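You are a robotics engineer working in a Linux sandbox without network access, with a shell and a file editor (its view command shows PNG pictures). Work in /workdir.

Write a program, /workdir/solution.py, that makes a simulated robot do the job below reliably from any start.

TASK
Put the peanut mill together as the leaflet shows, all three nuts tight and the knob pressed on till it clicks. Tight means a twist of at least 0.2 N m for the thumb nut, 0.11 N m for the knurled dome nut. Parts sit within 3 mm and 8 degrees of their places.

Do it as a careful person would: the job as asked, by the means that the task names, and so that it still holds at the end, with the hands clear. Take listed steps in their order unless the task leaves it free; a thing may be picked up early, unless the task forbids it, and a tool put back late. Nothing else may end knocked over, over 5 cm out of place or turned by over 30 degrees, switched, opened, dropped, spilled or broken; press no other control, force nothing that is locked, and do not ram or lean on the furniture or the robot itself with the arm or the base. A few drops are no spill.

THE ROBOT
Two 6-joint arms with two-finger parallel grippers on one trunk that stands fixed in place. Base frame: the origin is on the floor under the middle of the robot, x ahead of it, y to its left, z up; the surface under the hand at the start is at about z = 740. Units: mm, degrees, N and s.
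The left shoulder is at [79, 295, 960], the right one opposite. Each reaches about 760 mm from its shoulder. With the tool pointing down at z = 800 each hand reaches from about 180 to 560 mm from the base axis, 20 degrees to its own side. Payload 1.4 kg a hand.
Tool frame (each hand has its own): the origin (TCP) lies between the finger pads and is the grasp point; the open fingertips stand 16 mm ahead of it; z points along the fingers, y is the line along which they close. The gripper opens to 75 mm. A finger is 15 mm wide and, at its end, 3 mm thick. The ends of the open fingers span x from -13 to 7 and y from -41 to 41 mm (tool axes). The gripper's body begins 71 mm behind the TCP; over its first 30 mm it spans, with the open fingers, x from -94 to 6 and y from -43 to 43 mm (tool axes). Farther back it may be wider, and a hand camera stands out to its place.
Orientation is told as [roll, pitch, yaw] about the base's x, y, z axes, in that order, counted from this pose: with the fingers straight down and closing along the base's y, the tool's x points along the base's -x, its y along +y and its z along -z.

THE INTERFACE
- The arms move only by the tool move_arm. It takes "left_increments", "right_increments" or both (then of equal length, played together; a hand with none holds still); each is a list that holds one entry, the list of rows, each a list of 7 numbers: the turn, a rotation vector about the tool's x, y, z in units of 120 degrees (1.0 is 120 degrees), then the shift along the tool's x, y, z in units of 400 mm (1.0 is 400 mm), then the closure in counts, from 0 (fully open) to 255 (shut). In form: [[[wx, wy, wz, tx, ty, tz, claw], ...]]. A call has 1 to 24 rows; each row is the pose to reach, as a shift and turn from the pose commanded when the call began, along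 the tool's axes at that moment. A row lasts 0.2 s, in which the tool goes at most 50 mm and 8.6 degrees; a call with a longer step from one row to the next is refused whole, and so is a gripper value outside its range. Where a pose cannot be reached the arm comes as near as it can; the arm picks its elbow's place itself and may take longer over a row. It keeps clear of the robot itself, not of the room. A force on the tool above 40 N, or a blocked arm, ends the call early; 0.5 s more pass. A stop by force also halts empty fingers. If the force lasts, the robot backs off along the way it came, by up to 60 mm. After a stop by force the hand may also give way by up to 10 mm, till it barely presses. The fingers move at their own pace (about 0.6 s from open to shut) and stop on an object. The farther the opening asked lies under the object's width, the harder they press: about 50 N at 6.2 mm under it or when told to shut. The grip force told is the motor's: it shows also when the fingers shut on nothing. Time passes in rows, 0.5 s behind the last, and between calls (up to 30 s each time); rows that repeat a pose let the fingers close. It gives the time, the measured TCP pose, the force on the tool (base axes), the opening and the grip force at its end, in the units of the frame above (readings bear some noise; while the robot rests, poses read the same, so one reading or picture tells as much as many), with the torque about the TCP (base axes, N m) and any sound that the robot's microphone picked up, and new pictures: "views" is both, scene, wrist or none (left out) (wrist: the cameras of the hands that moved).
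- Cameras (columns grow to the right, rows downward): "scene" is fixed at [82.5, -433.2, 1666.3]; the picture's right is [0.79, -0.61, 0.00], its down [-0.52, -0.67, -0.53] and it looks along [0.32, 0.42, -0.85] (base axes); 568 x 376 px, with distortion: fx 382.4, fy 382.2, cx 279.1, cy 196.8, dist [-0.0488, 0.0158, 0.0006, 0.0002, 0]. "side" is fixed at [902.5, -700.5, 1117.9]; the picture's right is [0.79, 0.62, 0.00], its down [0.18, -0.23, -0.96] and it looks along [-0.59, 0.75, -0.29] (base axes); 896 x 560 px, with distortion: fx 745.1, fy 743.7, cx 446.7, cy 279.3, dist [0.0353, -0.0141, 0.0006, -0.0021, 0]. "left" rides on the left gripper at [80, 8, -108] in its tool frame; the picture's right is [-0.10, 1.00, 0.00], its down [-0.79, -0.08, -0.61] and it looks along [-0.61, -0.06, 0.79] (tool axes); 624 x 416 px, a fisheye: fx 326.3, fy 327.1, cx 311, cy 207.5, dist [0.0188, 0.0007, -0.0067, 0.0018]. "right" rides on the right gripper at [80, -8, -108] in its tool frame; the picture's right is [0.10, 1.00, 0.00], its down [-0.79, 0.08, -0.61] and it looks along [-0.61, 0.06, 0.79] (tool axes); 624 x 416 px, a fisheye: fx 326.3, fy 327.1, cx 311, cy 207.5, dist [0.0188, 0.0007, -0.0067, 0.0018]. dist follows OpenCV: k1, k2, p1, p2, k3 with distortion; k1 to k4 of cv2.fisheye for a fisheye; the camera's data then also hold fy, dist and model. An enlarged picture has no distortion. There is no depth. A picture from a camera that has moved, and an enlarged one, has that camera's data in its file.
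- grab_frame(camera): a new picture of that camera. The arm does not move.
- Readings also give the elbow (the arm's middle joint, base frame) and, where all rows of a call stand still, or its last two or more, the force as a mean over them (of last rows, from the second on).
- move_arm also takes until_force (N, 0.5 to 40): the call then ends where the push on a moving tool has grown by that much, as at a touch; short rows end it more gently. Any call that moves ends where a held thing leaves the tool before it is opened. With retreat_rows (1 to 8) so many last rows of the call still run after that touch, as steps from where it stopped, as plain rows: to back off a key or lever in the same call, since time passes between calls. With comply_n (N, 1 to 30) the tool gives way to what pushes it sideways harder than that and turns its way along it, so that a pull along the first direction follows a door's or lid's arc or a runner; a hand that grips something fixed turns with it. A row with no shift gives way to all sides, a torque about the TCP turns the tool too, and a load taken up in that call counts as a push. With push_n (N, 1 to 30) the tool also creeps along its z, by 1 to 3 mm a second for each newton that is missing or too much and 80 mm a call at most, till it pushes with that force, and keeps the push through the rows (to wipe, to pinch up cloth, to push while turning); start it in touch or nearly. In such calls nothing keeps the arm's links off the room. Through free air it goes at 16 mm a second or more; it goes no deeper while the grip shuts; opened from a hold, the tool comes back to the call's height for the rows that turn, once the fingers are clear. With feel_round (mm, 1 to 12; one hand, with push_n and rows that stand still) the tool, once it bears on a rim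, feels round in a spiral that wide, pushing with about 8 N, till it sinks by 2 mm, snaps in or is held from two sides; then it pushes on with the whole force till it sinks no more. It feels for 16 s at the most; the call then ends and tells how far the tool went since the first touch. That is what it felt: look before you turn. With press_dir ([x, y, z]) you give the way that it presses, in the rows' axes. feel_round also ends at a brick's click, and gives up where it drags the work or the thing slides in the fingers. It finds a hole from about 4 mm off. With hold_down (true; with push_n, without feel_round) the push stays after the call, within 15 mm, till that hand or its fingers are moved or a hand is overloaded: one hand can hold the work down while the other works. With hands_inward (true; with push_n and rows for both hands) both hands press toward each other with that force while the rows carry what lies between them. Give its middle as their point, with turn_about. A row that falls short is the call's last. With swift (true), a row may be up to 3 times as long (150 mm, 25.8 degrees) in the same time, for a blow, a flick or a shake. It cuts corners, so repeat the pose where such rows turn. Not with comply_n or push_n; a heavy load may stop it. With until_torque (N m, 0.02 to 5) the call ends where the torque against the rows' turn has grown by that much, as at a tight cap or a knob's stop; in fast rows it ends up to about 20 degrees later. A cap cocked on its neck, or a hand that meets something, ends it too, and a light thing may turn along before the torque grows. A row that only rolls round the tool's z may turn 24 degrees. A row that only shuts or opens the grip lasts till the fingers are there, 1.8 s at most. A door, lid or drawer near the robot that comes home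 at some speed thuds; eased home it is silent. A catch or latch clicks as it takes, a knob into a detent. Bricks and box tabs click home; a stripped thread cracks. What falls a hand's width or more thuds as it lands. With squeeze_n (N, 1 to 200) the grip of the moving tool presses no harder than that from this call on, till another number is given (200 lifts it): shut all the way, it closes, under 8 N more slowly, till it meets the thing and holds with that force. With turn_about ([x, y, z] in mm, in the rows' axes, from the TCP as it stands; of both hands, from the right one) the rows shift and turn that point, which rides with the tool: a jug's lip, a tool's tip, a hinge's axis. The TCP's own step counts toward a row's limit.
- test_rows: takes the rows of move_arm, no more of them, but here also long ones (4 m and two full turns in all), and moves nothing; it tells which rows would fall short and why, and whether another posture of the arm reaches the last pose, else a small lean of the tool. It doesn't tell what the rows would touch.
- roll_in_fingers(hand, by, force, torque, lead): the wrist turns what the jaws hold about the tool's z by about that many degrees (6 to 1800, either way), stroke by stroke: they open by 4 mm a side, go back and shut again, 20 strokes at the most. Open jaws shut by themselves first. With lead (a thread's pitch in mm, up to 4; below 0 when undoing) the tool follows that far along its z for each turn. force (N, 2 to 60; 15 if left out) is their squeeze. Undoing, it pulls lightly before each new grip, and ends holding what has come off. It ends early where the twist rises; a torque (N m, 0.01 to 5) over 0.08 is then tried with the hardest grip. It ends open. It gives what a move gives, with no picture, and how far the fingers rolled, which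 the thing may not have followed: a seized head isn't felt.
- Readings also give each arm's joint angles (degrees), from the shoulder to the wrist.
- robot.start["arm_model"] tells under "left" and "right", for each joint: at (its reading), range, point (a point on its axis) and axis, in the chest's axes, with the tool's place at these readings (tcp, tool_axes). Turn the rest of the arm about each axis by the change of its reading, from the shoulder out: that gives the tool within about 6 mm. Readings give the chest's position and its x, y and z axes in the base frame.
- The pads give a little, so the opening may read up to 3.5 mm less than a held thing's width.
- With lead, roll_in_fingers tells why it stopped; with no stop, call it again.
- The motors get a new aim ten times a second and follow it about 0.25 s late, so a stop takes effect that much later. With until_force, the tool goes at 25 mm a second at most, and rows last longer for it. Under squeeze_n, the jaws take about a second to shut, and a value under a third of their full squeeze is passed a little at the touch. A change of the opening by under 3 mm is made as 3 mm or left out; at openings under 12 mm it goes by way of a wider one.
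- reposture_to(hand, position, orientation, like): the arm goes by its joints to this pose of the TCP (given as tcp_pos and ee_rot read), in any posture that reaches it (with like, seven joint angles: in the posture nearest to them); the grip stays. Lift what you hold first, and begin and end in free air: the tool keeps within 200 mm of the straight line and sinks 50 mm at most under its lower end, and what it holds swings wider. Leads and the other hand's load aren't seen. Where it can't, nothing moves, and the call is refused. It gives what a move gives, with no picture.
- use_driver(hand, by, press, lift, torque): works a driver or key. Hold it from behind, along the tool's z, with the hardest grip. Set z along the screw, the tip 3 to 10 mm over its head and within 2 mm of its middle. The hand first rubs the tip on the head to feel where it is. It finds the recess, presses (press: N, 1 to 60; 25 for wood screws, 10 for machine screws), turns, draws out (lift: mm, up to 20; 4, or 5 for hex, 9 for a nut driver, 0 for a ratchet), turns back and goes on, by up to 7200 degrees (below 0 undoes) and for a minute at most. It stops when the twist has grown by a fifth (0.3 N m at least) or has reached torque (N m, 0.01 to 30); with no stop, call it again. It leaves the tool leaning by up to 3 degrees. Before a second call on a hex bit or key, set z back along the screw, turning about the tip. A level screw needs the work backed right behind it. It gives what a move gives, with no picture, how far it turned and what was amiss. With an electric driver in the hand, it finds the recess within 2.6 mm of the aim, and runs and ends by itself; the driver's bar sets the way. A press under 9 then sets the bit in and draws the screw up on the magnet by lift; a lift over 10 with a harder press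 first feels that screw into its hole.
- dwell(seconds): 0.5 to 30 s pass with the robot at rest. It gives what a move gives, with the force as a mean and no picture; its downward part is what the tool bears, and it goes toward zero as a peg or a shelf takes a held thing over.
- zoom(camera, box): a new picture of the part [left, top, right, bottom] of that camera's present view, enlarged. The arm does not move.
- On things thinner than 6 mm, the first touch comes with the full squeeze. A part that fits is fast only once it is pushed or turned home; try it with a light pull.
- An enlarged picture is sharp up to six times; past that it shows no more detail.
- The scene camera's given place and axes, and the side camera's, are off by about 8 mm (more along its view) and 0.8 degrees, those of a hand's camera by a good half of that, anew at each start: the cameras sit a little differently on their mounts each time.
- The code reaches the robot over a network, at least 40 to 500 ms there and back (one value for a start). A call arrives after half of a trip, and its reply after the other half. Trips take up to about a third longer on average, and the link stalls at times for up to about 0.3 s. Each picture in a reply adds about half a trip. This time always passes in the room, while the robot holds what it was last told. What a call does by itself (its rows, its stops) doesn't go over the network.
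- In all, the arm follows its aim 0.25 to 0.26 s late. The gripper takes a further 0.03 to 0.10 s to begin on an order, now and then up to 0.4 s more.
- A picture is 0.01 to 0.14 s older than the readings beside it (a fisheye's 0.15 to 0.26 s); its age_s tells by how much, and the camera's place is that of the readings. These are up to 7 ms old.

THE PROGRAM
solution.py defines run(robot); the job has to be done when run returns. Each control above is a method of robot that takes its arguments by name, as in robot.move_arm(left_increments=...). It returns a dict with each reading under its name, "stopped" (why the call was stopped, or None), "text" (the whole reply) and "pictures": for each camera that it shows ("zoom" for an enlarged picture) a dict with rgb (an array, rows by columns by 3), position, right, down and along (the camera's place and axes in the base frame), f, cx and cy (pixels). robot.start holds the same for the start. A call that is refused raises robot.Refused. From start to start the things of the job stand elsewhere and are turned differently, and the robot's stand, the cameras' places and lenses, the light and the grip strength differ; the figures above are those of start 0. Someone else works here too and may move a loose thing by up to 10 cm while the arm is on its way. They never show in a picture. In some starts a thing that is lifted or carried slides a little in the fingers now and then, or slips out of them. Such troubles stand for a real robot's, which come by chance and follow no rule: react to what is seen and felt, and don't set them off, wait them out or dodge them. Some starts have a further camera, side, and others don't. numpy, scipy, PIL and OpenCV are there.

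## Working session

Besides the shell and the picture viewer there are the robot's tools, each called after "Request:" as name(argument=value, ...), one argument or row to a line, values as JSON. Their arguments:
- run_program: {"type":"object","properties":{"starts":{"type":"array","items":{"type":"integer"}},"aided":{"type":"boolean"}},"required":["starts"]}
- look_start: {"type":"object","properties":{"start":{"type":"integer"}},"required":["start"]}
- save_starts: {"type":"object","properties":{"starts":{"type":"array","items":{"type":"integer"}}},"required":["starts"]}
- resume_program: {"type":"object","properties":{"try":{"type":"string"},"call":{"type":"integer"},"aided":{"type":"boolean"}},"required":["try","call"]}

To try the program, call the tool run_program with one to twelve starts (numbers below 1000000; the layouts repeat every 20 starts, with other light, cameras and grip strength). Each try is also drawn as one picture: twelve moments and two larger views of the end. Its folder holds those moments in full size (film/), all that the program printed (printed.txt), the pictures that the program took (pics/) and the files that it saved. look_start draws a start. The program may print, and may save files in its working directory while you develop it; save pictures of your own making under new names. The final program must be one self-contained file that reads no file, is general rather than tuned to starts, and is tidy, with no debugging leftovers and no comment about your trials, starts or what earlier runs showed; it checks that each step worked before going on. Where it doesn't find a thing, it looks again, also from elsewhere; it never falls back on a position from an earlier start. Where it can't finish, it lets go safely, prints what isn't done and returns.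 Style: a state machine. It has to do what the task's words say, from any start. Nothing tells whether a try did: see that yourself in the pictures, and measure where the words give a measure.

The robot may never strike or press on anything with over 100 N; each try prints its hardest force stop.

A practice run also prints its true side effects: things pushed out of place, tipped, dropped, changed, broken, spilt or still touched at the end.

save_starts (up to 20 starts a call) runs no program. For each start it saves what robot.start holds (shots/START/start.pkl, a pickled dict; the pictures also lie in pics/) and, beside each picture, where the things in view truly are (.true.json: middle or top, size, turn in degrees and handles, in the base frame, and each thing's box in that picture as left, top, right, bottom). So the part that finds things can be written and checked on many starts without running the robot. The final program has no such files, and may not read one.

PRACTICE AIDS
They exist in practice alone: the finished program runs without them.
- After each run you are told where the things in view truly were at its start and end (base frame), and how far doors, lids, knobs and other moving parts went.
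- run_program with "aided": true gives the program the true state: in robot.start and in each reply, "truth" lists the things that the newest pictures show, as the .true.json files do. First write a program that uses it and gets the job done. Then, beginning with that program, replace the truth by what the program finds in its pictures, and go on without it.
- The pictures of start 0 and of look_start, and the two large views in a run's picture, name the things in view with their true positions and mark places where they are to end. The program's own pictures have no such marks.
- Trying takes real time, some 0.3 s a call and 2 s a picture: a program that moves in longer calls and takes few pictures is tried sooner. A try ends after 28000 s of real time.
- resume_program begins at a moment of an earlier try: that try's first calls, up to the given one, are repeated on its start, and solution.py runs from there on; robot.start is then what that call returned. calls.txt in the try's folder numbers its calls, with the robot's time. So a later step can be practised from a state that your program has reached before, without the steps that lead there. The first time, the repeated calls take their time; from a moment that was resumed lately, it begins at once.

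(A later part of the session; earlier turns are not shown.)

```bash
cd /workdir/dev && cat src/d_vision.py src/e_arm.py
```

```text
# ----------------------------------------------------------------------------
# Pictures, and fitting outlines to them.
# ----------------------------------------------------------------------------


class Frame:
    """A pose that a fit may change against its parent, to within about `turn` and `shift` (base axes) of `home`."""

    def __init__(self, T, turn=0.0, shift=0.0, parent=None, pivot=None, home=None):
        self.T, self.parent = rigid(T), parent
        self.pivot = T[:3, 3].copy() if pivot is None else np.array(pivot, float)
        self.sigma = np.maximum(np.r_[np.broadcast_to(turn, 3), np.broadcast_to(shift, 3)], 1e-6)
        home = T if home is None else home
        self.moved = np.r_[rotvec(T[:3, :3] @ home[:3, :3].T), (T - home)[:3, 3]]

    def chain(self):
        return [self] + (self.parent.chain() if self.parent else [])


def lens_pixels(lens, rays):
    """Pixels of rays that are given in the camera's axes."""
    x, y, z = rays[..., 0], rays[..., 1], rays[..., 2]
    if lens.get("model") == "fisheye":
        r = np.hypot(x, y) + 1e-9
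        t = np.arctan2(r, z)
        gain = t * np.polyval([*lens["dist"][::-1], 1], t * t) / r
    else:
        gain = 1 / np.maximum(z, 1e-3)
    return np.stack([lens["f"] * x * gain + lens["cx"], lens.get("fy", lens["f"]) * y * gain + lens["cy"]], -1)


class View:
    """A picture whose camera sits at `mount` on a frame."""

    def __init__(self, picture, frame, mount=np.eye(4)):
        self.picture, self.frame, self.mount = picture, frame, mount
        self.f, self.rgb = picture["f"], picture["rgb"]
        self.size = np.array(self.rgb.shape[1::-1])
        self.image = cv2.GaussianBlur(np.log(self.rgb.astype(np.float32) + 24), (0, 0), 0.8)
        self.levels = {0: self.image, 1: self.image}
        self.hands = []
        self.blind = np.zeros(self.rgb.shape[:2], np.uint8)

    @property
    def T(self):
        return self.frame.T @ self.mount

    def pixels(self, rays):
        return lens_pixels(self.picture, rays)

    def project(self, points):
        return self.pixels(apply(inv(self.T), points))

    def shows(self, pixels):
        inside = np.all((pixels > 2) & (pixels < self.size - 3), axis=-1)
        at = np.clip(pixels, 0, self.size - 1).astype(int)
        return inside & (self.blind[at[..., 1], at[..., 0]] == 0)

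    def sample(self, pixels, image=None):
        pixels = np.clip(pixels, -9, 9999).astype(np.float32)
        return cv2.remap(self.image if image is None else image, pixels, None, cv2.INTER_LINEAR,
                         borderMode=cv2.BORDER_REPLICATE)

    def blurred(self, pixels):
        """The image, smoothed for samples that lie so many pixels apart."""
        level = int(round(2 * np.log2(max(pixels, 1))))
        if level not in self.levels:
            self.levels[level] = cv2.GaussianBlur(self.image, (0, 0), 0.42 * 2 ** (level / 2))
        return self.levels[level]

    def outline(self, shape, T, others=()):
        """The edges of a shape that this picture shows, past other (shape, pose) pairs."""
        eye = self.T[:3, 3]
        points, tangents = shape.outline(apply(inv(T), eye))
        world = apply(T, points)
        seen = self.shows(self.project(world))
        screens = [(other, place, -0.15) for other, place in others if place is not T]
        for other, place, margin in screens + [(hand, frame.T, 0.8) for hand, frame in self.hands]:
            if seen.any():
                back = inv(place)
                seen[seen] = ~other.hides(apply(back, world[seen]), apply(back, eye), margin)
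        return points[seen], tangents[seen]


def edge_field(image, floor):
    """Per pixel, the doubled angle of the colour gradient as a vector that saturates at length 1."""
    gx = cv2.Sobel(image, cv2.CV_32F, 1, 0, scale=1 / 8)
    gy = cv2.Sobel(image, cv2.CV_32F, 0, 1, scale=1 / 8)
    ones = np.ones((1, 3), np.float32)
    xx, yy, xy = (cv2.transform(a, ones) for a in (gx * gx, gy * gy, gx * gy))
    power = xx + yy
    scale = 1 / (power + 0.5 * cv2.blur(power, (5, 5)) + floor ** 2)
    return cv2.merge([(xx - yy) * scale, 2 * xy * scale]) * 1.25


def doubled_normals(along):
    along = unit(along)
    return np.stack([along[..., 1] ** 2 - along[..., 0] ** 2, -2 * along[..., 0] * along[..., 1]], -1)


class Patch:
    """The edges in a picture round a point, as a camera would see them that looks at it, or straight down."""

    def __init__(self, view, centre, radius, grain, down=False):
        C = view.T
        self.eye = C[:3, 3]
        self.axes = turn_onto(C[:3, 2], -UP if down else centre - self.eye) @ C[:3, :3]
        aside, depth = np.split((centre - self.eye) @ self.axes, [2])
        half = int(radius / grain) + 2
        self.f, self.corner = depth[0] / grain, aside / grain - half
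        u, v = np.meshgrid(*(self.corner[:, None] + np.arange(2 * half + 1)))
        pixels = view.pixels(np.stack([u, v, 0 * u + self.f], -1) @ (self.axes.T @ C[:3, :3]))
        image = view.sample(pixels, view.blurred(view.f * grain / norm(centre - self.eye)))
        self.field = cv2.GaussianBlur(edge_field(image, 0.016) * view.shows(pixels)[..., None], (0, 0), 0.6)

    def flat(self, points):
        P = (points - self.eye) @ self.axes
        return P[:, :2] / P[:, 2:] * self.f - self.corner

    def scores(self, points, tangents, shifts):
        """How well edges (base frame) match at each of the shifts, summed over their points."""
        if len(points) < 5:
            return np.zeros(len(shifts))
        at = self.flat(points)
        low = np.floor(at.min(0))
        cells = np.round(at - low).astype(int)
        template = np.zeros((*(cells.max(0)[::-1] + 1), 2), np.float32)
        if max(template.shape) > len(self.field):
            return np.zeros(len(shifts))
        np.add.at(template, (cells[:, 1], cells[:, 0]), doubled_normals(self.flat(points + 0.1 * tangents) - at))
        table = cv2.matchTemplate(self.field, template, cv2.TM_CCORR)
        middle = points.mean(0, keepdims=True)
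        corners = low + self.flat(middle + shifts) - self.flat(middle)
        return ndimage.map_coordinates(table, corners.T[::-1], order=1)


def shift_grid(reach, step):
    """All shifts within a reach along x, y and z."""
    axes = [np.arange(-int(r / s), int(r / s) + 1) * s for r, s, _ in np.broadcast(reach, step, UP)]
    return np.stack(np.meshgrid(*axes), -1).reshape(-1, 3)


def search(views, shape, poses, reach, grain, others=(), down=False):
    """Slides each pose of a shape to where the pictures match it best. Returns (score, pose), best first."""
    middles = np.array([apply(T, shape.middle) for T in poses])
    radius = shape.radius + 1.3 * np.max(reach) + norm(middles - middles.mean(0), axis=1).max()
    patches = [Patch(view, middles.mean(0), 1.15 * radius, grain, down) for view in views]
    shifts = shift_grid(reach, grain * np.array([0.8, 0.8, 1.4 if down else 0.8]))
    results = []
    for T in poses:
        outlines = [view.outline(shape, T, others) for view in views]
        scores = sum(patch.scores(apply(T, points), tangents @ T[:3, :3].T, shifts)
                     for patch, (points, tangents) in zip(patches, outlines))
        count = sum(len(points) for points, _ in outlines) + 10
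        results.append((scores.max() / count, shifted(T, shifts[scores.argmax()])))
    return sorted(results, key=lambda result: -result[0])


class Match:
    """The colour steps that one picture shows across the edges of one shape, within `reach` mm."""

    def __init__(self, view, frame, points, tangents, reach, weight=1.0):
        self.view, self.frame, self.points, self.weight = view, frame, points, weight
        M = inv(view.T) @ frame.T
        X = apply(M, points)
        self.depth = float(norm(X, axis=1).mean())
        rays = unit(X)
        self.normals = unit(np.cross(rays, tangents @ M[:3, :3].T))
        along = np.cross(self.normals, rays)
        self.pixel = self.depth / view.f
        step = max(0.7 * self.pixel, reach / 20)
        n = max(int(reach / step), 5) + 2
        lines = rays[:, None] + self.normals[:, None] * (np.arange(-n, n + 1) * step / self.depth)[:, None]
        spread = max(self.pixel, 0.3) / self.depth
        pixels = [view.pixels(lines + k * spread * along[:, None]) for k in (-1, 0, 1)]
        profile = sum(view.sample(p) for p in pixels) / 3
        slope = norm(profile[:, 2:] - profile[:, :-2], axis=2) * view.shows(pixels[1][:, 1:-1])
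        left, mid, right = slope[:, :-2], slope[:, 1:-1], slope[:, 2:]
        peaks = np.where((mid > left) & (mid >= right) & (left > 0) & (right > 0), mid, 0)
        fine = 0.5 * (right - left) / np.maximum(2 * mid - left - right, 1e-6)
        order = np.argsort(-peaks, axis=1)[:, :5]
        peaks = np.take_along_axis(peaks, order, 1)
        self.found = (order - (n - 2) + np.clip(np.take_along_axis(fine, order, 1), -1, 1)) * step
        self.strength = peaks ** 3 / (peaks ** 3 + 0.035 ** 3 + (0.25 * peaks[:, :1]) ** 3)

    def residuals(self, sigma):
        """Per edge point: place, direction of the miss, miss in mm, and the trust in it."""
        C = self.view.T
        world = apply(self.frame.T, self.points)
        normals = self.normals @ C[:3, :3].T
        reach = norm(world - C[:3, 3], axis=1)
        miss = self.found - (np.sum((world - C[:3, 3]) * normals, 1) * self.depth / reach)[:, None]
        like = self.strength * np.exp(-0.5 * (miss / max(sigma, 0.7 * self.pixel)) ** 2)
        total = like.sum(1)
        mean = (like ** 2 * miss).sum(1) / ((like ** 2).sum(1) + 1e-12)
        return world, normals * (self.depth / reach)[:, None], mean, total / (total + 0.15)

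    def score(self, sigma=0.3):
        return float(self.residuals(sigma)[3].mean())


def information(matches, pivot):
    """How firmly the matches fix a turn about the pivot and a shift."""
    total = np.zeros((6, 6))
    for m in matches:
        world, normals, _, trust = m.residuals(0.3)
        J = np.c_[np.cross(world - pivot, normals), normals]
        total += J.T @ (J * trust[:, None]) / (0.35 + m.pixel ** 2)
    return total


def adjust(matches, sigmas):
    """Moves all frames that the matches hang on till the edges agree, ever more strictly."""
    frames = list({id(f): f for m in matches for f in m.frame.chain() + m.view.frame.chain()}.values())
    column = {id(f): slice(6 * i, 6 * i + 6) for i, f in enumerate(frames)}
    scale = np.concatenate([f.sigma for f in frames])
    for sigma in sigmas:
        H, g = np.eye(len(scale)), -np.concatenate([f.moved for f in frames]) / scale
        for m in matches:
            world, normals, miss, trust = m.residuals(sigma)
            J = np.zeros((len(world), len(scale)))
            for sign, chain in ((1, m.frame.chain()), (-1, m.view.frame.chain())):
                for f in chain:
                    J[:, column[id(f)]] += sign * np.c_[np.cross(world - f.pivot, normals), normals]
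            J *= scale
            w = m.weight * trust / (0.5 ** 2 + m.pixel ** 2 + sigma ** 2)
            H += J.T @ (J * w[:, None])
            g += J.T @ (w * miss)
        step = np.linalg.solve(H, g) * scale
        motion = {id(f): shifted(about(f.pivot, rot(step[column[id(f)]][:3])), step[column[id(f)]][3:]) for f in frames}
        for f in frames:
            f.moved += step[column[id(f)]]
            for link in f.chain():
                f.T, f.pivot = motion[id(link)] @ f.T, apply(motion[id(link)], f.pivot)
# ----------------------------------------------------------------------------
# The arms: kinematics, the errors of their readings, and plain motions.
# ----------------------------------------------------------------------------

DOWN = np.diag([-1.0, 1.0, -1.0])
UPPER, FORE, FORE_BEND, WRIST = 264.0, np.hypot(245, 60), np.arctan2(60, 245), 74.0
HAND = np.array([44.0, 0.0, 166.3])
JOINTS_LOW = np.array([-100, -45, 24, -84, -82, -114]) * DEG
JOINTS_HIGH = np.array([100, 110, 160, 84, 82, 114]) * DEG
# What is known beforehand of an arm's errors: lean (2) and shift (3) of its foot, joint offsets (6), sag (3).
ERROR_MEAN = np.r_[np.array([0.2, -0.7]) * DEG, 0, 0, 1, np.array([0, 0.4, 0, 0, 0, 0, 0.3, 0.3, 0.8]) * DEG]
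ERROR_SIGMA = np.r_[np.array([0.15, 0.25]) * DEG, 12, 4, 5, np.array([0.7, 0.6, 0.7, 3, 3, 3, 0.3, 0.5, 0.5]) * DEG]
STIFFNESS = np.array([80.0, 80, 80, 12, 12, 12])  # of the joints, N m per radian
GIVE = 98.0  # how far an aim may lie beyond the tool
FULL_OPENING = 75.0


class Trouble(Exception):
    """Something did not go as planned."""


def tool_axes(yaw, tilt):
    """The tool, leaning forward by `tilt` about the line along which the fingers close."""
    return rz(yaw) @ ry(-tilt) @ DOWN


def camera_pose(picture):
    R = Rotation.from_matrix(np.array([picture["right"], picture["down"], picture["along"]]).T)
    return pose(R.as_matrix(), picture["position"])


def eased(count):
    """Fractions of a way that start and end gently, at most 1 / count apart."""
    steps = np.r_[0.3, 0.7, np.ones(max(int(np.ceil(count - 1.8)), 0)), 0.6, 0.2] if count > 1 else np.ones(1)
    return np.cumsum(steps) / steps.sum()


class Arm:
    """One arm. `read` and `command` are poses as the motors count them; all others are true poses."""

    def __init__(self, robot, name):
        self.robot, self.name, self.side = robot, name, 1 if name == "left" else -1
        self.shoulder = np.array([60.0, 300.0 * self.side, 960.0])
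        self.prior = ERROR_MEAN * np.r_[self.side, np.ones(len(ERROR_MEAN) - 1)]
        self.errors, self.bias = self.prior.copy(), np.eye(4)
        self.clicked = False
        self.note(robot.start)
        self.command, self.claw, self.trim = self.read.copy(), 0.0, np.zeros(6)
        self.lens = robot.start["pictures"][name]
        self.told_mount = inv(self.read) @ camera_pose(self.lens)
        self.mount = self.told_mount.copy()
        self.held, self.grip = None, None

    def note(self, reply):
        turn = Rotation.from_euler("xyz", reply[self.name + "_ee_rot"], degrees=True)
        self.read = pose(turn.as_matrix() @ DOWN, reply[self.name + "_tcp_pos"])
        self.opening = reply[self.name + "_opening"]
        self.force = np.array(reply[self.name + "_contact_force"])
        self.moment = np.array(reply[self.name + "_moment"])
        self.clicked |= "snap" in reply["text"] or "click" in reply["text"]
        self.reply = reply

    def links(self, q):
        """The elbow's place, and the poses of the wrist and the tool."""
        A = rz(q[0])
        elbow = self.shoulder + 20 * A[:, 0] + A @ ry(q[1])[:, 2] * UPPER
        wrist = pose(A @ ry(q[1] + q[2] + q[3]), elbow + A @ ry(q[1] + q[2] - FORE_BEND)[:, 2] * FORE)
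        R = wrist[:3, :3] @ rx(q[4]) @ rz(q[5])
        return elbow, wrist, pose(R, apply(wrist, WRIST * UP) + R @ HAND)

    def solve(self, T):
        """Joint angles for a pose; beyond reach, the elbow comes out straight."""
        w = T[:3, 3] - T[:3, :3] @ HAND - self.shoulder
        M = rz(-heading(w)) @ T[:3, :3]
        pitch = np.arctan2(M[0, 2], M[2, 2]) % (2 * np.pi)
        r, z = norm(w[:2]) - 20 - WRIST * np.sin(pitch), w[2] - WRIST * np.cos(pitch)
        bend = np.arccos(np.clip((r * r + z * z - UPPER ** 2 - FORE ** 2) / (2 * UPPER * FORE), -1, 1))
        lean = np.arctan2(r, z) - np.arctan2(FORE * np.sin(bend), UPPER + FORE * np.cos(bend))
        return np.array([heading(w), lean, bend + FORE_BEND, pitch - lean - bend - FORE_BEND,
                         -np.arcsin(np.clip(M[1, 2], -1, 1)), np.arctan2(M[1, 0], M[1, 1])])

    def foot(self, errors):
        return self.bias @ shifted(about(self.shoulder, rx(errors[0]) @ ry(errors[1])), errors[2:5])

    def joint_errors(self, q, errors):
        upper, fore, hand = np.sin([q[1], q[1] + q[2] - FORE_BEND, q[1] + q[2] + q[3]])
        return errors[5:11] + np.r_[0, errors[11:] * [upper + 0.6 * fore, fore, hand], 0, 0]

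    def pose_at(self, q, errors=None):
        errors = self.errors if errors is None else errors
        return self.foot(errors) @ self.links(q + self.joint_errors(q, errors))[2]

    def joints_for(self, T):
        q = self.solve(inv(self.foot(self.errors)) @ T)
        return q - self.joint_errors(q - self.joint_errors(q, self.errors), self.errors)

    def slack(self, T):
        """How far the joints stay from their limits at a pose; below zero it is out of reach."""
        q = self.joints_for(T)
        return min((q - JOINTS_LOW).min(), (JOINTS_HIGH - q).min())

    @property
    def q(self):
        return self.solve(self.read)

    @property
    def T(self):
        return self.pose_at(self.q)

    def seen_at(self, T):
        """Takes note of where a picture shows the tool to be."""
        self.bias = rigid(T @ inv(self.T) @ self.bias)

    def aim(self, q):
        T, (turn, shift) = self.links(q)[2], self.trim.reshape(2, 3) @ rz(q[0]).T
        return pose(rot(turn) @ T[:3, :3], T[:3, 3] + shift)

    def bearing(self, goal, force):
        """The aim with which the soft joints press straight down with a force while the tool is held at a pose."""
        q = self.joints_for(goal)
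        levers = np.array([(self.links(q + nudge)[2] - self.links(q)[2])[2, 3] for nudge in 1e-3 * np.eye(6)])
        return self.aim(q - levers * force / STIFFNESS)

    def strength(self, goal):
        """The hardest such press before the arm counts as blocked."""
        return 20 * GIVE / gap(self.bearing(goal, 20), self.links(self.joints_for(goal))[2])[0]

    def play(self, aims, **options):
        """Sends a row for each aim. Returns whether a torque that was asked for ended it."""
        for first in range(0, len(aims), 24):
            steps = [inv(self.command) @ T for T in aims[first:first + 24]]
            rows = [np.r_[rotvec(D[:3, :3]) / (120 * DEG), D[:3, 3] / 400, self.claw].tolist() for D in steps]
            self.note(self.robot.move_arm(**{self.name + "_increments": [rows]}, **options))
            self.command = aims[first + len(rows) - 1]
            stop = self.reply["stopped"] or ("out of reach" if "out of reach" in self.reply["text"] else None)
            if stop:
                self.command, self.trim = self.read.copy(), np.zeros(6)
                if "until_torque" in options and "torque" in stop:
                    return True
                raise Trouble(f"the {self.name} arm stopped: {stop}")
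        return False

    def follow(self, poses, **options):
        return self.play([self.aim(self.joints_for(T)) for T in poses], **options)

    def glide(self, end, step):
        distance, angle = gap(self.command, end)
        self.play([blend(self.command, end, t) for t in eased(max(distance / step, angle / (6 * DEG)))] + [end])

    def line(self, goal, step=20.0):
        """Goes straight to a pose, by at most `step` mm a row."""
        self.glide(self.aim(self.joints_for(goal)), step)

    def relax(self):
        """Stops pushing and pulling."""
        self.trim = np.zeros(6)
        self.glide(self.read, 8.0)

    def sweep(self, route, step):
        """Goes by its joints through the postures of a route."""
        aims, here = [], self.solve(self.command)
        for there in (self.solve(self.aim(q)) for q in route):
            probes = [self.links(q)[2] for q in np.linspace(here, there, 13)]
            distance, angle = np.max([gap(A, B) for A, B in zip(probes, probes[1:])], axis=0)
            count = max(12 * distance / step, 12 * angle / (8 * DEG), np.abs(there - here).max() / (8 * DEG))
            aims += [self.links(here + (there - here) * t)[2] for t in eased(count)]
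            here = there
        self.play(aims)

    def miss(self, goal):
        """The turn and shift that are still missing to a pose."""
        T = self.T
        return np.r_[rotvec(goal[:3, :3] @ T[:3, :3].T), goal[:3, 3] - T[:3, 3]]

    def make_up(self, miss, height=True):
        """Aims beyond the goal by what friction and weight hold the tool back."""
        limit = np.r_[[5 * DEG] * 3, 18, 8, 24] if self.held else np.r_[[1.5 * DEG] * 3, 6, 6, 8]
        local = (miss.reshape(2, 3) @ rz(self.q[0])).ravel()
        self.trim = np.clip(self.trim + local * [0.7, 0.7, 0.7, 0.8, 0.8, 0.75 * height], -limit, limit)

    def settle(self, goal, across=0.6, height=1.3, angle=0.7 * DEG, step=20.0, tries=6):
        """Goes straight to a pose and corrects till the readings show the tool there."""
        for _ in range(tries):
            self.line(goal, step)
            miss = self.miss(goal)
            if norm(miss[3:5]) < across and abs(miss[5]) < height and norm(miss[:3]) < angle:
                return
            self.make_up(miss, abs(miss[5]) > 0.6 * height)

    def jaws(self, opening, squeeze=200):
        self.claw = 255 * (1 - min(opening, FULL_OPENING) / FULL_OPENING)
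        self.play([self.command] * 2, squeeze_n=squeeze)
```

```bash
cd /workdir/dev && cat src/f_scene.py src/g_look.py src/h_plan.py
```

```text
# ----------------------------------------------------------------------------
# What is known of the room, and ways through it.
# ----------------------------------------------------------------------------

TABLE = 740.0
CHEST = Shape([Slab(-100, 125, 720, 1, 700, 905), Slab(0, 115, 110, 1, 900, 1010, 300), Slab(0, 115, 110, 1, 900, 1010, -300)], pitch=30)


class Thing:
    def __init__(self, name, kind):
        self.name, self.kind, self.shape = name, kind, SHAPES[kind]
        self.T, self.fitted, self.lift = None, False, 0.0

    @property
    def middle(self):
        return apply(self.T, self.shape.middle)


def carried(T, balls):
    return np.c_[apply(T, balls[:, :3]), balls[:, 3]]


def arm_balls(arm, T):
    """Balls that cover the forearm and the wrist when the tool is at a pose."""
    elbow, wrist, _ = arm.links(arm.solve(T))
    centres = np.vstack([np.linspace(elbow, wrist[:3, 3], 5), apply(wrist, [(0, 0, WRIST), (-60, 0, WRIST)])])
    return np.c_[centres, np.full(len(centres), 44.0)]


def room(balls, bodies, enough=40.0):
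    """The smallest gap between balls and (shape, pose) pairs or the table, up to `enough`."""
    least = min(enough, (balls[:, 2] - balls[:, 3]).min() - TABLE)
    for shape, T in bodies:
        local = apply(inv(T), balls[:, :3])
        near = np.maximum(shape.low - local, local - shape.high).max(1) - balls[:, 3] < least + 4
        if near.any():
            least = min(least, (shape.distance(local[near]) - balls[near, 3]).min())
    return least


class Balls:
    """Balls as an obstacle."""

    def __init__(self, balls):
        self.balls = balls
        self.low, self.high = (balls[:, :3] - balls[:, 3:]).min(0), (balls[:, :3] + balls[:, 3:]).max(0)

    def distance(self, P):
        return (cdist(P, self.balls[:, :3]) - self.balls[:, 3]).min(1)


def arm_body(arm, T, opening=FULL_OPENING):
    """An arm as an obstacle for the other one."""
    hand = gripper_balls(round(opening))
    hand = np.vstack([hand[:-13:9], hand[-13:]]) + [0, 0, 0, 12]
    return Balls(np.vstack([carried(T, hand), arm_balls(arm, T) + [0, 0, 0, 12]])), np.eye(4)


class Scene:
    def __init__(self, robot):
        self.robot = robot
        self.arms = [Arm(robot, "left"), Arm(robot, "right")]
        self.things = {}
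        self.furniture = [(CHEST, np.eye(4))]

    def other(self, arm):
        return self.arms[arm is self.arms[0]]

    @property
    def stand(self):
        return self.things["stand"]

    def bodies(self, *left_out):
        return [(t.shape, t.T) for t in self.things.values() if t.T is not None and t not in left_out]

    def obstacles(self, arm, *left_out):
        other = self.other(arm)
        load = [(other.held.shape, other.T @ other.grip)] if other.held and other.held not in left_out else []
        return self.bodies(*left_out) + self.furniture + [arm_body(other, other.T, other.opening)] + load

    def clearance(self, arm, T, obstacles, opening=None):
        """The gap round an arm, with what it holds, at a pose."""
        balls = [carried(T, gripper_balls(round(opening or arm.opening))), arm_balls(arm, T)]
        if arm.held:
            balls.append(carried(T @ arm.grip, arm.held.shape.balls))
        return room(np.vstack(balls), obstacles)

    def raised(self, arm, T, height):
        """A posture over a pose, drawn back as far as the arm's reach demands."""
        T = shifted(T, UP * max(height - T[2, 3], 0))
        back = -unit((T[:3, 3] - arm.shoulder) * [1, 1, 0])
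        return next((arm.joints_for(shifted(T, back * d)) for d in (0, 15, -15, 30, -30, 60, -60, 100, 150)
                     if arm.slack(shifted(T, back * d)) > 0), None)

    def passable(self, arm, route, obstacles, ends, margin):
        """Whether a route keeps the margin, which may shrink toward the gaps that its two ends have."""
        for here, there in zip(route, route[1:]):
            distance, angle = gap(arm.pose_at(here), arm.pose_at(there))
            count = int(max(distance / 16, angle / (6 * DEG))) + 1
            for k in sorted(range(1, count + 1), key=lambda k: k * 0.618 % 1):
                T = arm.pose_at(here + (there - here) * k / count)
                needed = min([margin] + [least - 1.5 + 0.12 * gap(T, end)[0] for end, least in ends])
                if self.clearance(arm, T, obstacles) < needed:
                    return False
        return True

    def route(self, arm, goal):
        obstacles = self.obstacles(arm)
        ends = [(T, self.clearance(arm, T, obstacles)) for T in (arm.T, goal)]
        lowest = min(arm.T[2, 3], goal[2, 3])
        detours = [[], [arm.joints_for(rest_pose(arm))]]
        for margin, detour, height in product((20, 9), detours, [0, *np.arange(lowest + 40, 1090, 40)]):
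            vias = [self.raised(arm, T, height) for T in (arm.T, goal)]
            if any(q is None for q in vias):
                continue
            route = [arm.q, vias[0], *detour, vias[1], arm.joints_for(goal)]
            route = [q for q, after in zip(route, route[1:]) if norm(q - after) > 0.01] + route[-1:]
            if self.passable(arm, route, obstacles, ends, margin):
                return route[1:] or route
        raise Trouble(f"no free way for the {arm.name} arm")

    def travel(self, arm, goal):
        arm.bias = np.eye(4)
        if not arm.held:
            arm.trim = np.zeros(6)
        if gap(arm.T, goal)[0] > 6 or gap(arm.T, goal)[1] > 2 * DEG:
            arm.sweep(self.route(arm, goal), 28.0 if arm.held else 42.0)

    def park(self):
        for arm in sorted(self.arms, key=lambda arm: -arm.T[2, 3]):
            self.travel(arm, rest_pose(arm))


def rest_pose(arm):
    return pose(tool_axes(0, 20 * DEG), [340, 370 * arm.side, 980])
# ----------------------------------------------------------------------------
# Looking with the hand cameras, and calibrating them and the arms.
# ----------------------------------------------------------------------------

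PLAY = 0.2 * DEG, 1.1  # how far a calibrated tool may be from where it is reckoned


def view_pose(arm, target, distance, zenith, yaw, aside=20 * DEG):
    """The tool pose whose camera sees a target `aside` from the direction of the fingers."""
    R = tool_axes(yaw, zenith - aside)
    return pose(R, target - distance * tool_axes(yaw, zenith)[:, 2] - R @ arm.mount[:3, 3])


def snap(scene, arm, centre=None, radius=0.0, frame=None):
    """A hand camera's view: all of it, or a ball in it enlarged."""
    if centre is None:
        picture = scene.robot.grab_frame(camera=arm.name)["pictures"][arm.name]
    else:
        local = apply(inv(arm.T @ arm.mount), centre)
        size = np.array(arm.lens["rgb"].shape[1::-1])
        half = np.clip(arm.lens["f"] * np.arctan(radius / norm(local)), size[0] / 12, size[1] / 2 - 1)
        middle = np.clip(lens_pixels(arm.lens, local), half, size - half)
        box = np.r_[middle - half, middle + half].round().astype(int).tolist()
        picture = scene.robot.zoom(camera=arm.name, box=box)["pictures"]["zoom"]
    arm.read = camera_pose(picture) @ inv(arm.told_mount)
    view = View(picture, frame or Frame(arm.T, *PLAY), arm.mount)
    other = scene.other(arm)
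    view.hands = [(gripper_shape(round(arm.opening)), view.frame), (gripper_shape(round(other.opening)), Frame(other.T))]
    return view


def fit(views, placed, reaches, others=()):
    """Fits (shape, frame) pairs to pictures, looking ever less far for their edges. Returns the last matches."""
    for reach in reaches:
        bodies = [(shape, frame.T) for shape, frame in placed] + list(others)
        outlines = [(view, frame, *view.outline(shape, frame.T, bodies)) for view in views for shape, frame in placed]
        matches = [Match(*outline, reach) for outline in outlines if len(outline[2]) > 7]
        if matches:
            adjust(matches, reach * np.array([0.4, 0.3, 0.22, 0.16]))
    return matches


def agreement(matches, frame=None):
    """The share of a frame's edge points that the pictures confirm, from 0 to 1."""
    trust = [m.residuals(0.3)[3] for m in matches if frame in (None, m.frame)]
    return float(np.concatenate(trust).mean() / 0.87) if trust else 0.0


def refined(views, shape, T, reaches, others=()):
    """Fits a single shape. Returns its agreement and its pose."""
    frame = Frame(T, 4 * DEG, 4.0, pivot=apply(T, shape.middle))
    return agreement(fit(views, [(shape, frame)], reaches, others)), frame.T


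def nudged(shape, T, size):
    """A pose, and the ones next to it in which the shape's ends have moved by `size` mm."""
    middle, steps = apply(T, shape.middle), (0, -size / shape.radius, size / shape.radius)
    return [about(middle, rot(T[:3, :3] @ turn)) @ T for turn in product(steps, steps, [0] if shape.round else steps)]


def hunt(views, shape, T, reach, sizes, others=()):
    """Like `refined`, but it also tries poses that lie too far off for a fit to find."""
    found = T
    for size in sizes:
        found = search(views, shape, nudged(shape, found, size), reach, max(size / 4, 0.6), others)[0][1]
        reach = np.minimum(reach, size / 2)
    (score, near), (rival, far) = (refined(views, shape, start, (1.8, 1), others) for start in (T, found))
    return (rival, far) if rival > score + 0.02 else (score, near)


def calibrate_camera(scene, arm):
    """Finds the camera's place on the gripper from the edges of the fingers."""
    tool, camera = Frame(np.eye(4)), Frame(arm.told_mount, 0.3 * DEG, 8.0)
    tips = lens_pixels(arm.lens, apply(inv(arm.told_mount), [0, 0, 0]))
    box = np.r_[tips - [150, 85], tips + [150, 85]].round().astype(int).tolist()
    shots = []
    for opening in (20, 48, FULL_OPENING):
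        arm.jaws(opening)
        picture = scene.robot.zoom(camera=arm.name, box=box)["pictures"]["zoom"]
        shots.append((View(picture, camera), *finger_edges(arm.opening)))
    patches = [Patch(view, np.zeros(3), 125, 0.7) for view, _, _ in shots]
    across = shift_grid((12, 12, 0), 0.6) @ camera.T[:3, :3].T
    depths = np.outer(np.arange(-24, 25, 2), camera.T[:3, 2])
    scores = np.array([sum(patch.scores(points + depth, tangents, across) for patch, (_, points, tangents) in zip(patches, shots))
                       for depth in depths])
    row, column = np.unravel_index(scores.argmax(), scores.shape)
    camera.T = shifted(camera.T, -depths[row] - across[column])
    for reach in (3, 2, 1.2, 0.8):
        matches = [Match(view, tool, points, tangents, reach, weight=3) for view, points, tangents in shots]
        adjust(matches, reach * np.array([0.4, 0.3, 0.2]))
    if agreement(matches) < 0.7:
        raise Trouble(f"the {arm.name} camera does not show its fingers clearly")
    arm.mount = camera.T


class Sighting:
    """Where one camera saw the stand, and how surely."""

    def __init__(self, arm, view, stand):
        view.frame = Frame(view.frame.T)
        start = search([view], stand.shape, [stand.T], (45, 45, 0), 2.5)[0][1]
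        frame = Frame(start, 4 * DEG, 12.0, pivot=apply(start, [0, 0, 20]))
        matches = fit([view], [(stand.shape, frame)], (10, 6, 3, 1.5))
        self.arm, self.q, self.seen = arm, arm.q, inv(view.frame.T) @ frame.T
        self.agreement = agreement(matches)
        spread = 4 * np.linalg.inv(information(matches, frame.T[:3, 3]) + 1e-6 * np.eye(6))
        self.weights = np.linalg.cholesky(np.linalg.inv(spread + np.diag(np.repeat([0.08 * DEG, 0.5], 3) ** 2))).T

    def stand_pose(self, errors=None):
        return self.arm.pose_at(self.q, errors) @ self.seen


def calibrate_arms(arms, sightings):
    """Sets the arms' errors so that all sightings show one stand, flat on the table. Returns its pose."""
    first = sightings[0].stand_pose()

    def unpack(x):
        stand = pose(rz(heading(first[:, 0]) + x[0] * DEG), [first[0, 3] + x[1], first[1, 3] + x[2], TABLE])
        return stand, {arm: arm.prior + ERROR_SIGMA * part for arm, part in zip(arms, x[3:].reshape(2, -1))}

    def misses(x):
        stand, errors = unpack(x)
        seen = [s.stand_pose(errors[s.arm]) for s in sightings]
        return np.concatenate([x[3:]] + [s.weights @ np.r_[rotvec(T[:3, :3] @ stand[:3, :3].T), (T - stand)[:3, 3]]
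                                         for s, T in zip(sightings, seen)])

    result = least_squares(misses, np.zeros(3 + 2 * len(ERROR_SIGMA)), max_nfev=8)
    stand, errors = unpack(least_squares(misses, result.x, loss="soft_l1", f_scale=2.0, max_nfev=8).x)
    for arm in arms:
        arm.errors = errors[arm]
    return stand
# ----------------------------------------------------------------------------
# Where the parts go, and how to hold them.
# ----------------------------------------------------------------------------


@dataclass
class Seat:
    """A part's place on its base. The lifts are heights over that place."""

    base: str
    z: float
    entry: float  # the lift at which a close fit begins
    rest: float = 0.0  # the lift at which the hand lets go
    clear: float = 0.0  # the lift that clears the shaft, if that is more than the entry
    x: float = 0.0
    keyed: bool = False  # whether it has to line up with the stand

    @property
    def hover(self):
        return max(self.entry, self.clear) + 14


SEATS = {
    "cup": Seat("stand", 10.5, 3.3),
    "deck": Seat("stand", 70, 46, keyed=True),
    "ring": Seat("deck", 10, 10, rest=1.5),
    "shaft": Seat("deck", 0, 10, clear=30),
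    "auger": Seat("shaft", 28, 93),
    "seal": Seat("ring", 10, 10, rest=3, clear=101),
    "hopper": Seat("stand", 94, 22, clear=97, keyed=True),
    "left nut": Seat("stand", 99, 17, rest=8.5, x=POST_X),
    "right nut": Seat("stand", 99, 17, rest=8.5, x=-POST_X),
    "lid": Seat("shaft", 69, 52),
    "spacer": Seat("shaft", 93, 28, rest=3),
    "crank": Seat("shaft", 98, 23),
    "dome": Seat("shaft", 111.2, 9.8, rest=6.3),
    "knob": Seat("crank", 5, 17.6, rest=4, x=PIN_X),
}


@dataclass
class Hold:
    """The fingers close on a part at `height` on its axis, with the point `pad` (tool x and z)."""

    width: float
    height: float
    pad: tuple
    x: float = 0.0
    squeeze: float = 200.0
    inside: bool = False
    shut: float = 0.0

    def tool(self, spin, tilt):
        """The tool's pose in the part's frame."""
        R = tool_axes(spin, tilt)
        return pose(R, [self.x, 0, self.height] - R @ [self.pad[0], 0, self.pad[1]])

    def opening(self, spare):
        return self.width - spare if self.inside else min(self.width + spare, FULL_OPENING)


HOLDS = {
    "post": Hold(16.4, 46, (-2, 3)),
    "pin": Hold(8, 12.5, (0.5, 8)),
    "cup": Hold(52, 38, (-2, 3), squeeze=20),
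    "deck": Hold(34, 17.8, (2, 12), inside=True, shut=60),
    "ring": Hold(40, 16.5, (1.5, 11)),
    "shaft": Hold(8, 80, (-2, 3)),
    "auger": Hold(20.4, 16, (0, 9)),
    "seal": Hold(54.3, 2, (4, 12.5), shut=35),
    "hopper": Hold(60.2, 40, (-2, 3)),
    "nut": Hold(27, 10.5, (1, 10.5)),
    "lid": Hold(22, 19.5, (1, 10.5)),
    "spacer": Hold(20, 3, (3, 12)),
    "crank": Hold(21.8, 9, (1.5, 11)),
    "dome": Hold(24.4, 8.5, (1.5, 11.5)),
    "knob": Hold(27.3, 26, (0, 7)),
}


def design_pose(scene, thing):
    """Where a fitted part is if all parts under it sit just as they should."""
    if thing is scene.stand:
        return thing.T
    seat = SEATS[thing.name]
    return pose(upright(thing.T)[:3, :3], apply(design_pose(scene, scene.things[seat.base]), [seat.x, 0, seat.z + thing.lift]))


def seat_pose(scene, thing, lift=0.0, spin=0.0):
    """A part's pose over its seat: upright, and in line with the spot where the fit begins."""
    seat = SEATS[thing.name]
    mouth = apply(scene.things[seat.base].T, [seat.x, 0, seat.z + seat.entry])
    return pose(rz(heading(scene.stand.T[:, 0]) + spin), mouth + UP * (lift - seat.entry))


def backed(T, distance, hold=None):
    """A tool pose, drawn back from what it holds."""
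    return shifted(T, distance * (0.6 * UP if hold and hold.inside else -T[:3, 2]))


def comfort(arm, *poses):
    """From 0 at the joints' limits to 1 well inside them; below 0 out of reach."""
    return min(min(arm.slack(T) for T in poses) / (35 * DEG), 1.0)


@dataclass
class Grasp:
    score: float
    arm: Arm
    tool: np.ndarray  # in the part's frame
    opening: float
    spin: float = 0.0  # of the part on its seat
    rest: float = 0.0


def pick_room(scene, arm, thing, T, tool):
    """The best opening with which to reach round a part at pose T, and the gap that is left."""
    hold, goal = HOLDS[thing.kind], T @ tool
    if not hold.inside:
        fingers = carried(tool, gripper_balls(round(hold.width + 3)))
        if (thing.shape.distance(fingers[:, :3]) - fingers[:, 3]).min() < 0.3:
            return -9.0, 0.0
    obstacles = scene.obstacles(arm, thing)

    def least(spare):
        gaps = [scene.clearance(arm, backed(goal, d, hold), obstacles, hold.opening(spare)) - d / 15 for d in (0, 12, 25, 45)]
        return min(*gaps, scene.clearance(arm, goal, obstacles, hold.width), spare / 4)

    return max((round(least(spare), 1), hold.opening(spare)) for spare in (16, 10, 6))


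def place_options(scene, arm, thing, tool):
    """The best way to bring a part that is held so to its seat: (score, spin, lift at which to let go)."""
    seat, hold = SEATS[thing.name], HOLDS[thing.kind]
    obstacles = scene.bodies(thing) + scene.furniture
    options = []
    for spin in np.arange(0, 360, 180 if seat.keyed else 15) * DEG:
        top, bottom = (seat_pose(scene, thing, lift, spin) @ tool for lift in (seat.hover + 10, seat.rest))
        if (ease := comfort(arm, top)) > 0.15 and (ease := min(ease, comfort(arm, bottom, backed(bottom, 45, hold)))) > 0.15:
            options.append((4 * ease - abs(arm.joints_for(top)[5]), spin, bottom))
    for score, spin, bottom in sorted(options, key=lambda option: -option[0])[:5]:
        for drop in np.arange(0, max(seat.entry - seat.rest - 45, 1), 8):
            if scene.clearance(arm, shifted(bottom, UP * (drop + 3)), obstacles, hold.opening(10)) > 1.5 + 5 * (drop > 0):
                return score - drop / 10, spin, seat.rest + drop
    return None


def pick_options(scene, thing, T):
    """All ways to take a part at pose T, best first."""
    hold, options = HOLDS[thing.kind], []
    tilts = (30, 35, 40, 45) if hold.inside else (20, 30, 35, 40, 45, 50, 60, 75, 90, 105, 120, 135, 150, 0, -20, -40, -60, -75, -90, -120)
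    for arm, tilt, spin in product(scene.arms, tilts, range(0, 360, 15)):
        tool = hold.tool(spin * DEG, tilt * DEG)
        goal = T @ tool
        if goal[2, 2] < -0.3 and (ease := comfort(arm, goal)) > 0:
            ease = min(ease, comfort(arm, backed(goal, 45, hold), shifted(goal, 30 * UP)))
            if ease > 0:
                options.append((3 * ease - abs(tilt - 35) / 25 - 0.5 * abs(arm.joints_for(goal)[5]), arm, tool))
    for score, arm, tool in sorted(options, key=lambda option: -option[0]):
        least, opening = pick_room(scene, arm, thing, T, tool)
        if least > 0.4:
            yield Grasp(score + least, arm, tool, opening)


def plan_grasp(scene, thing):
    """The best grasp that takes a part from where it lies to its seat, or None."""
    plans = []
    for grasp in pick_options(scene, thing, thing.T):
        if option := place_options(scene, grasp.arm, thing, grasp.tool):
            grasp.score, grasp.spin, grasp.rest = grasp.score + option[0], *option[1:]
            plans.append(grasp)
            if len(plans) == 30:
                break
    return max(plans, key=lambda grasp: grasp.score, default=None)
```

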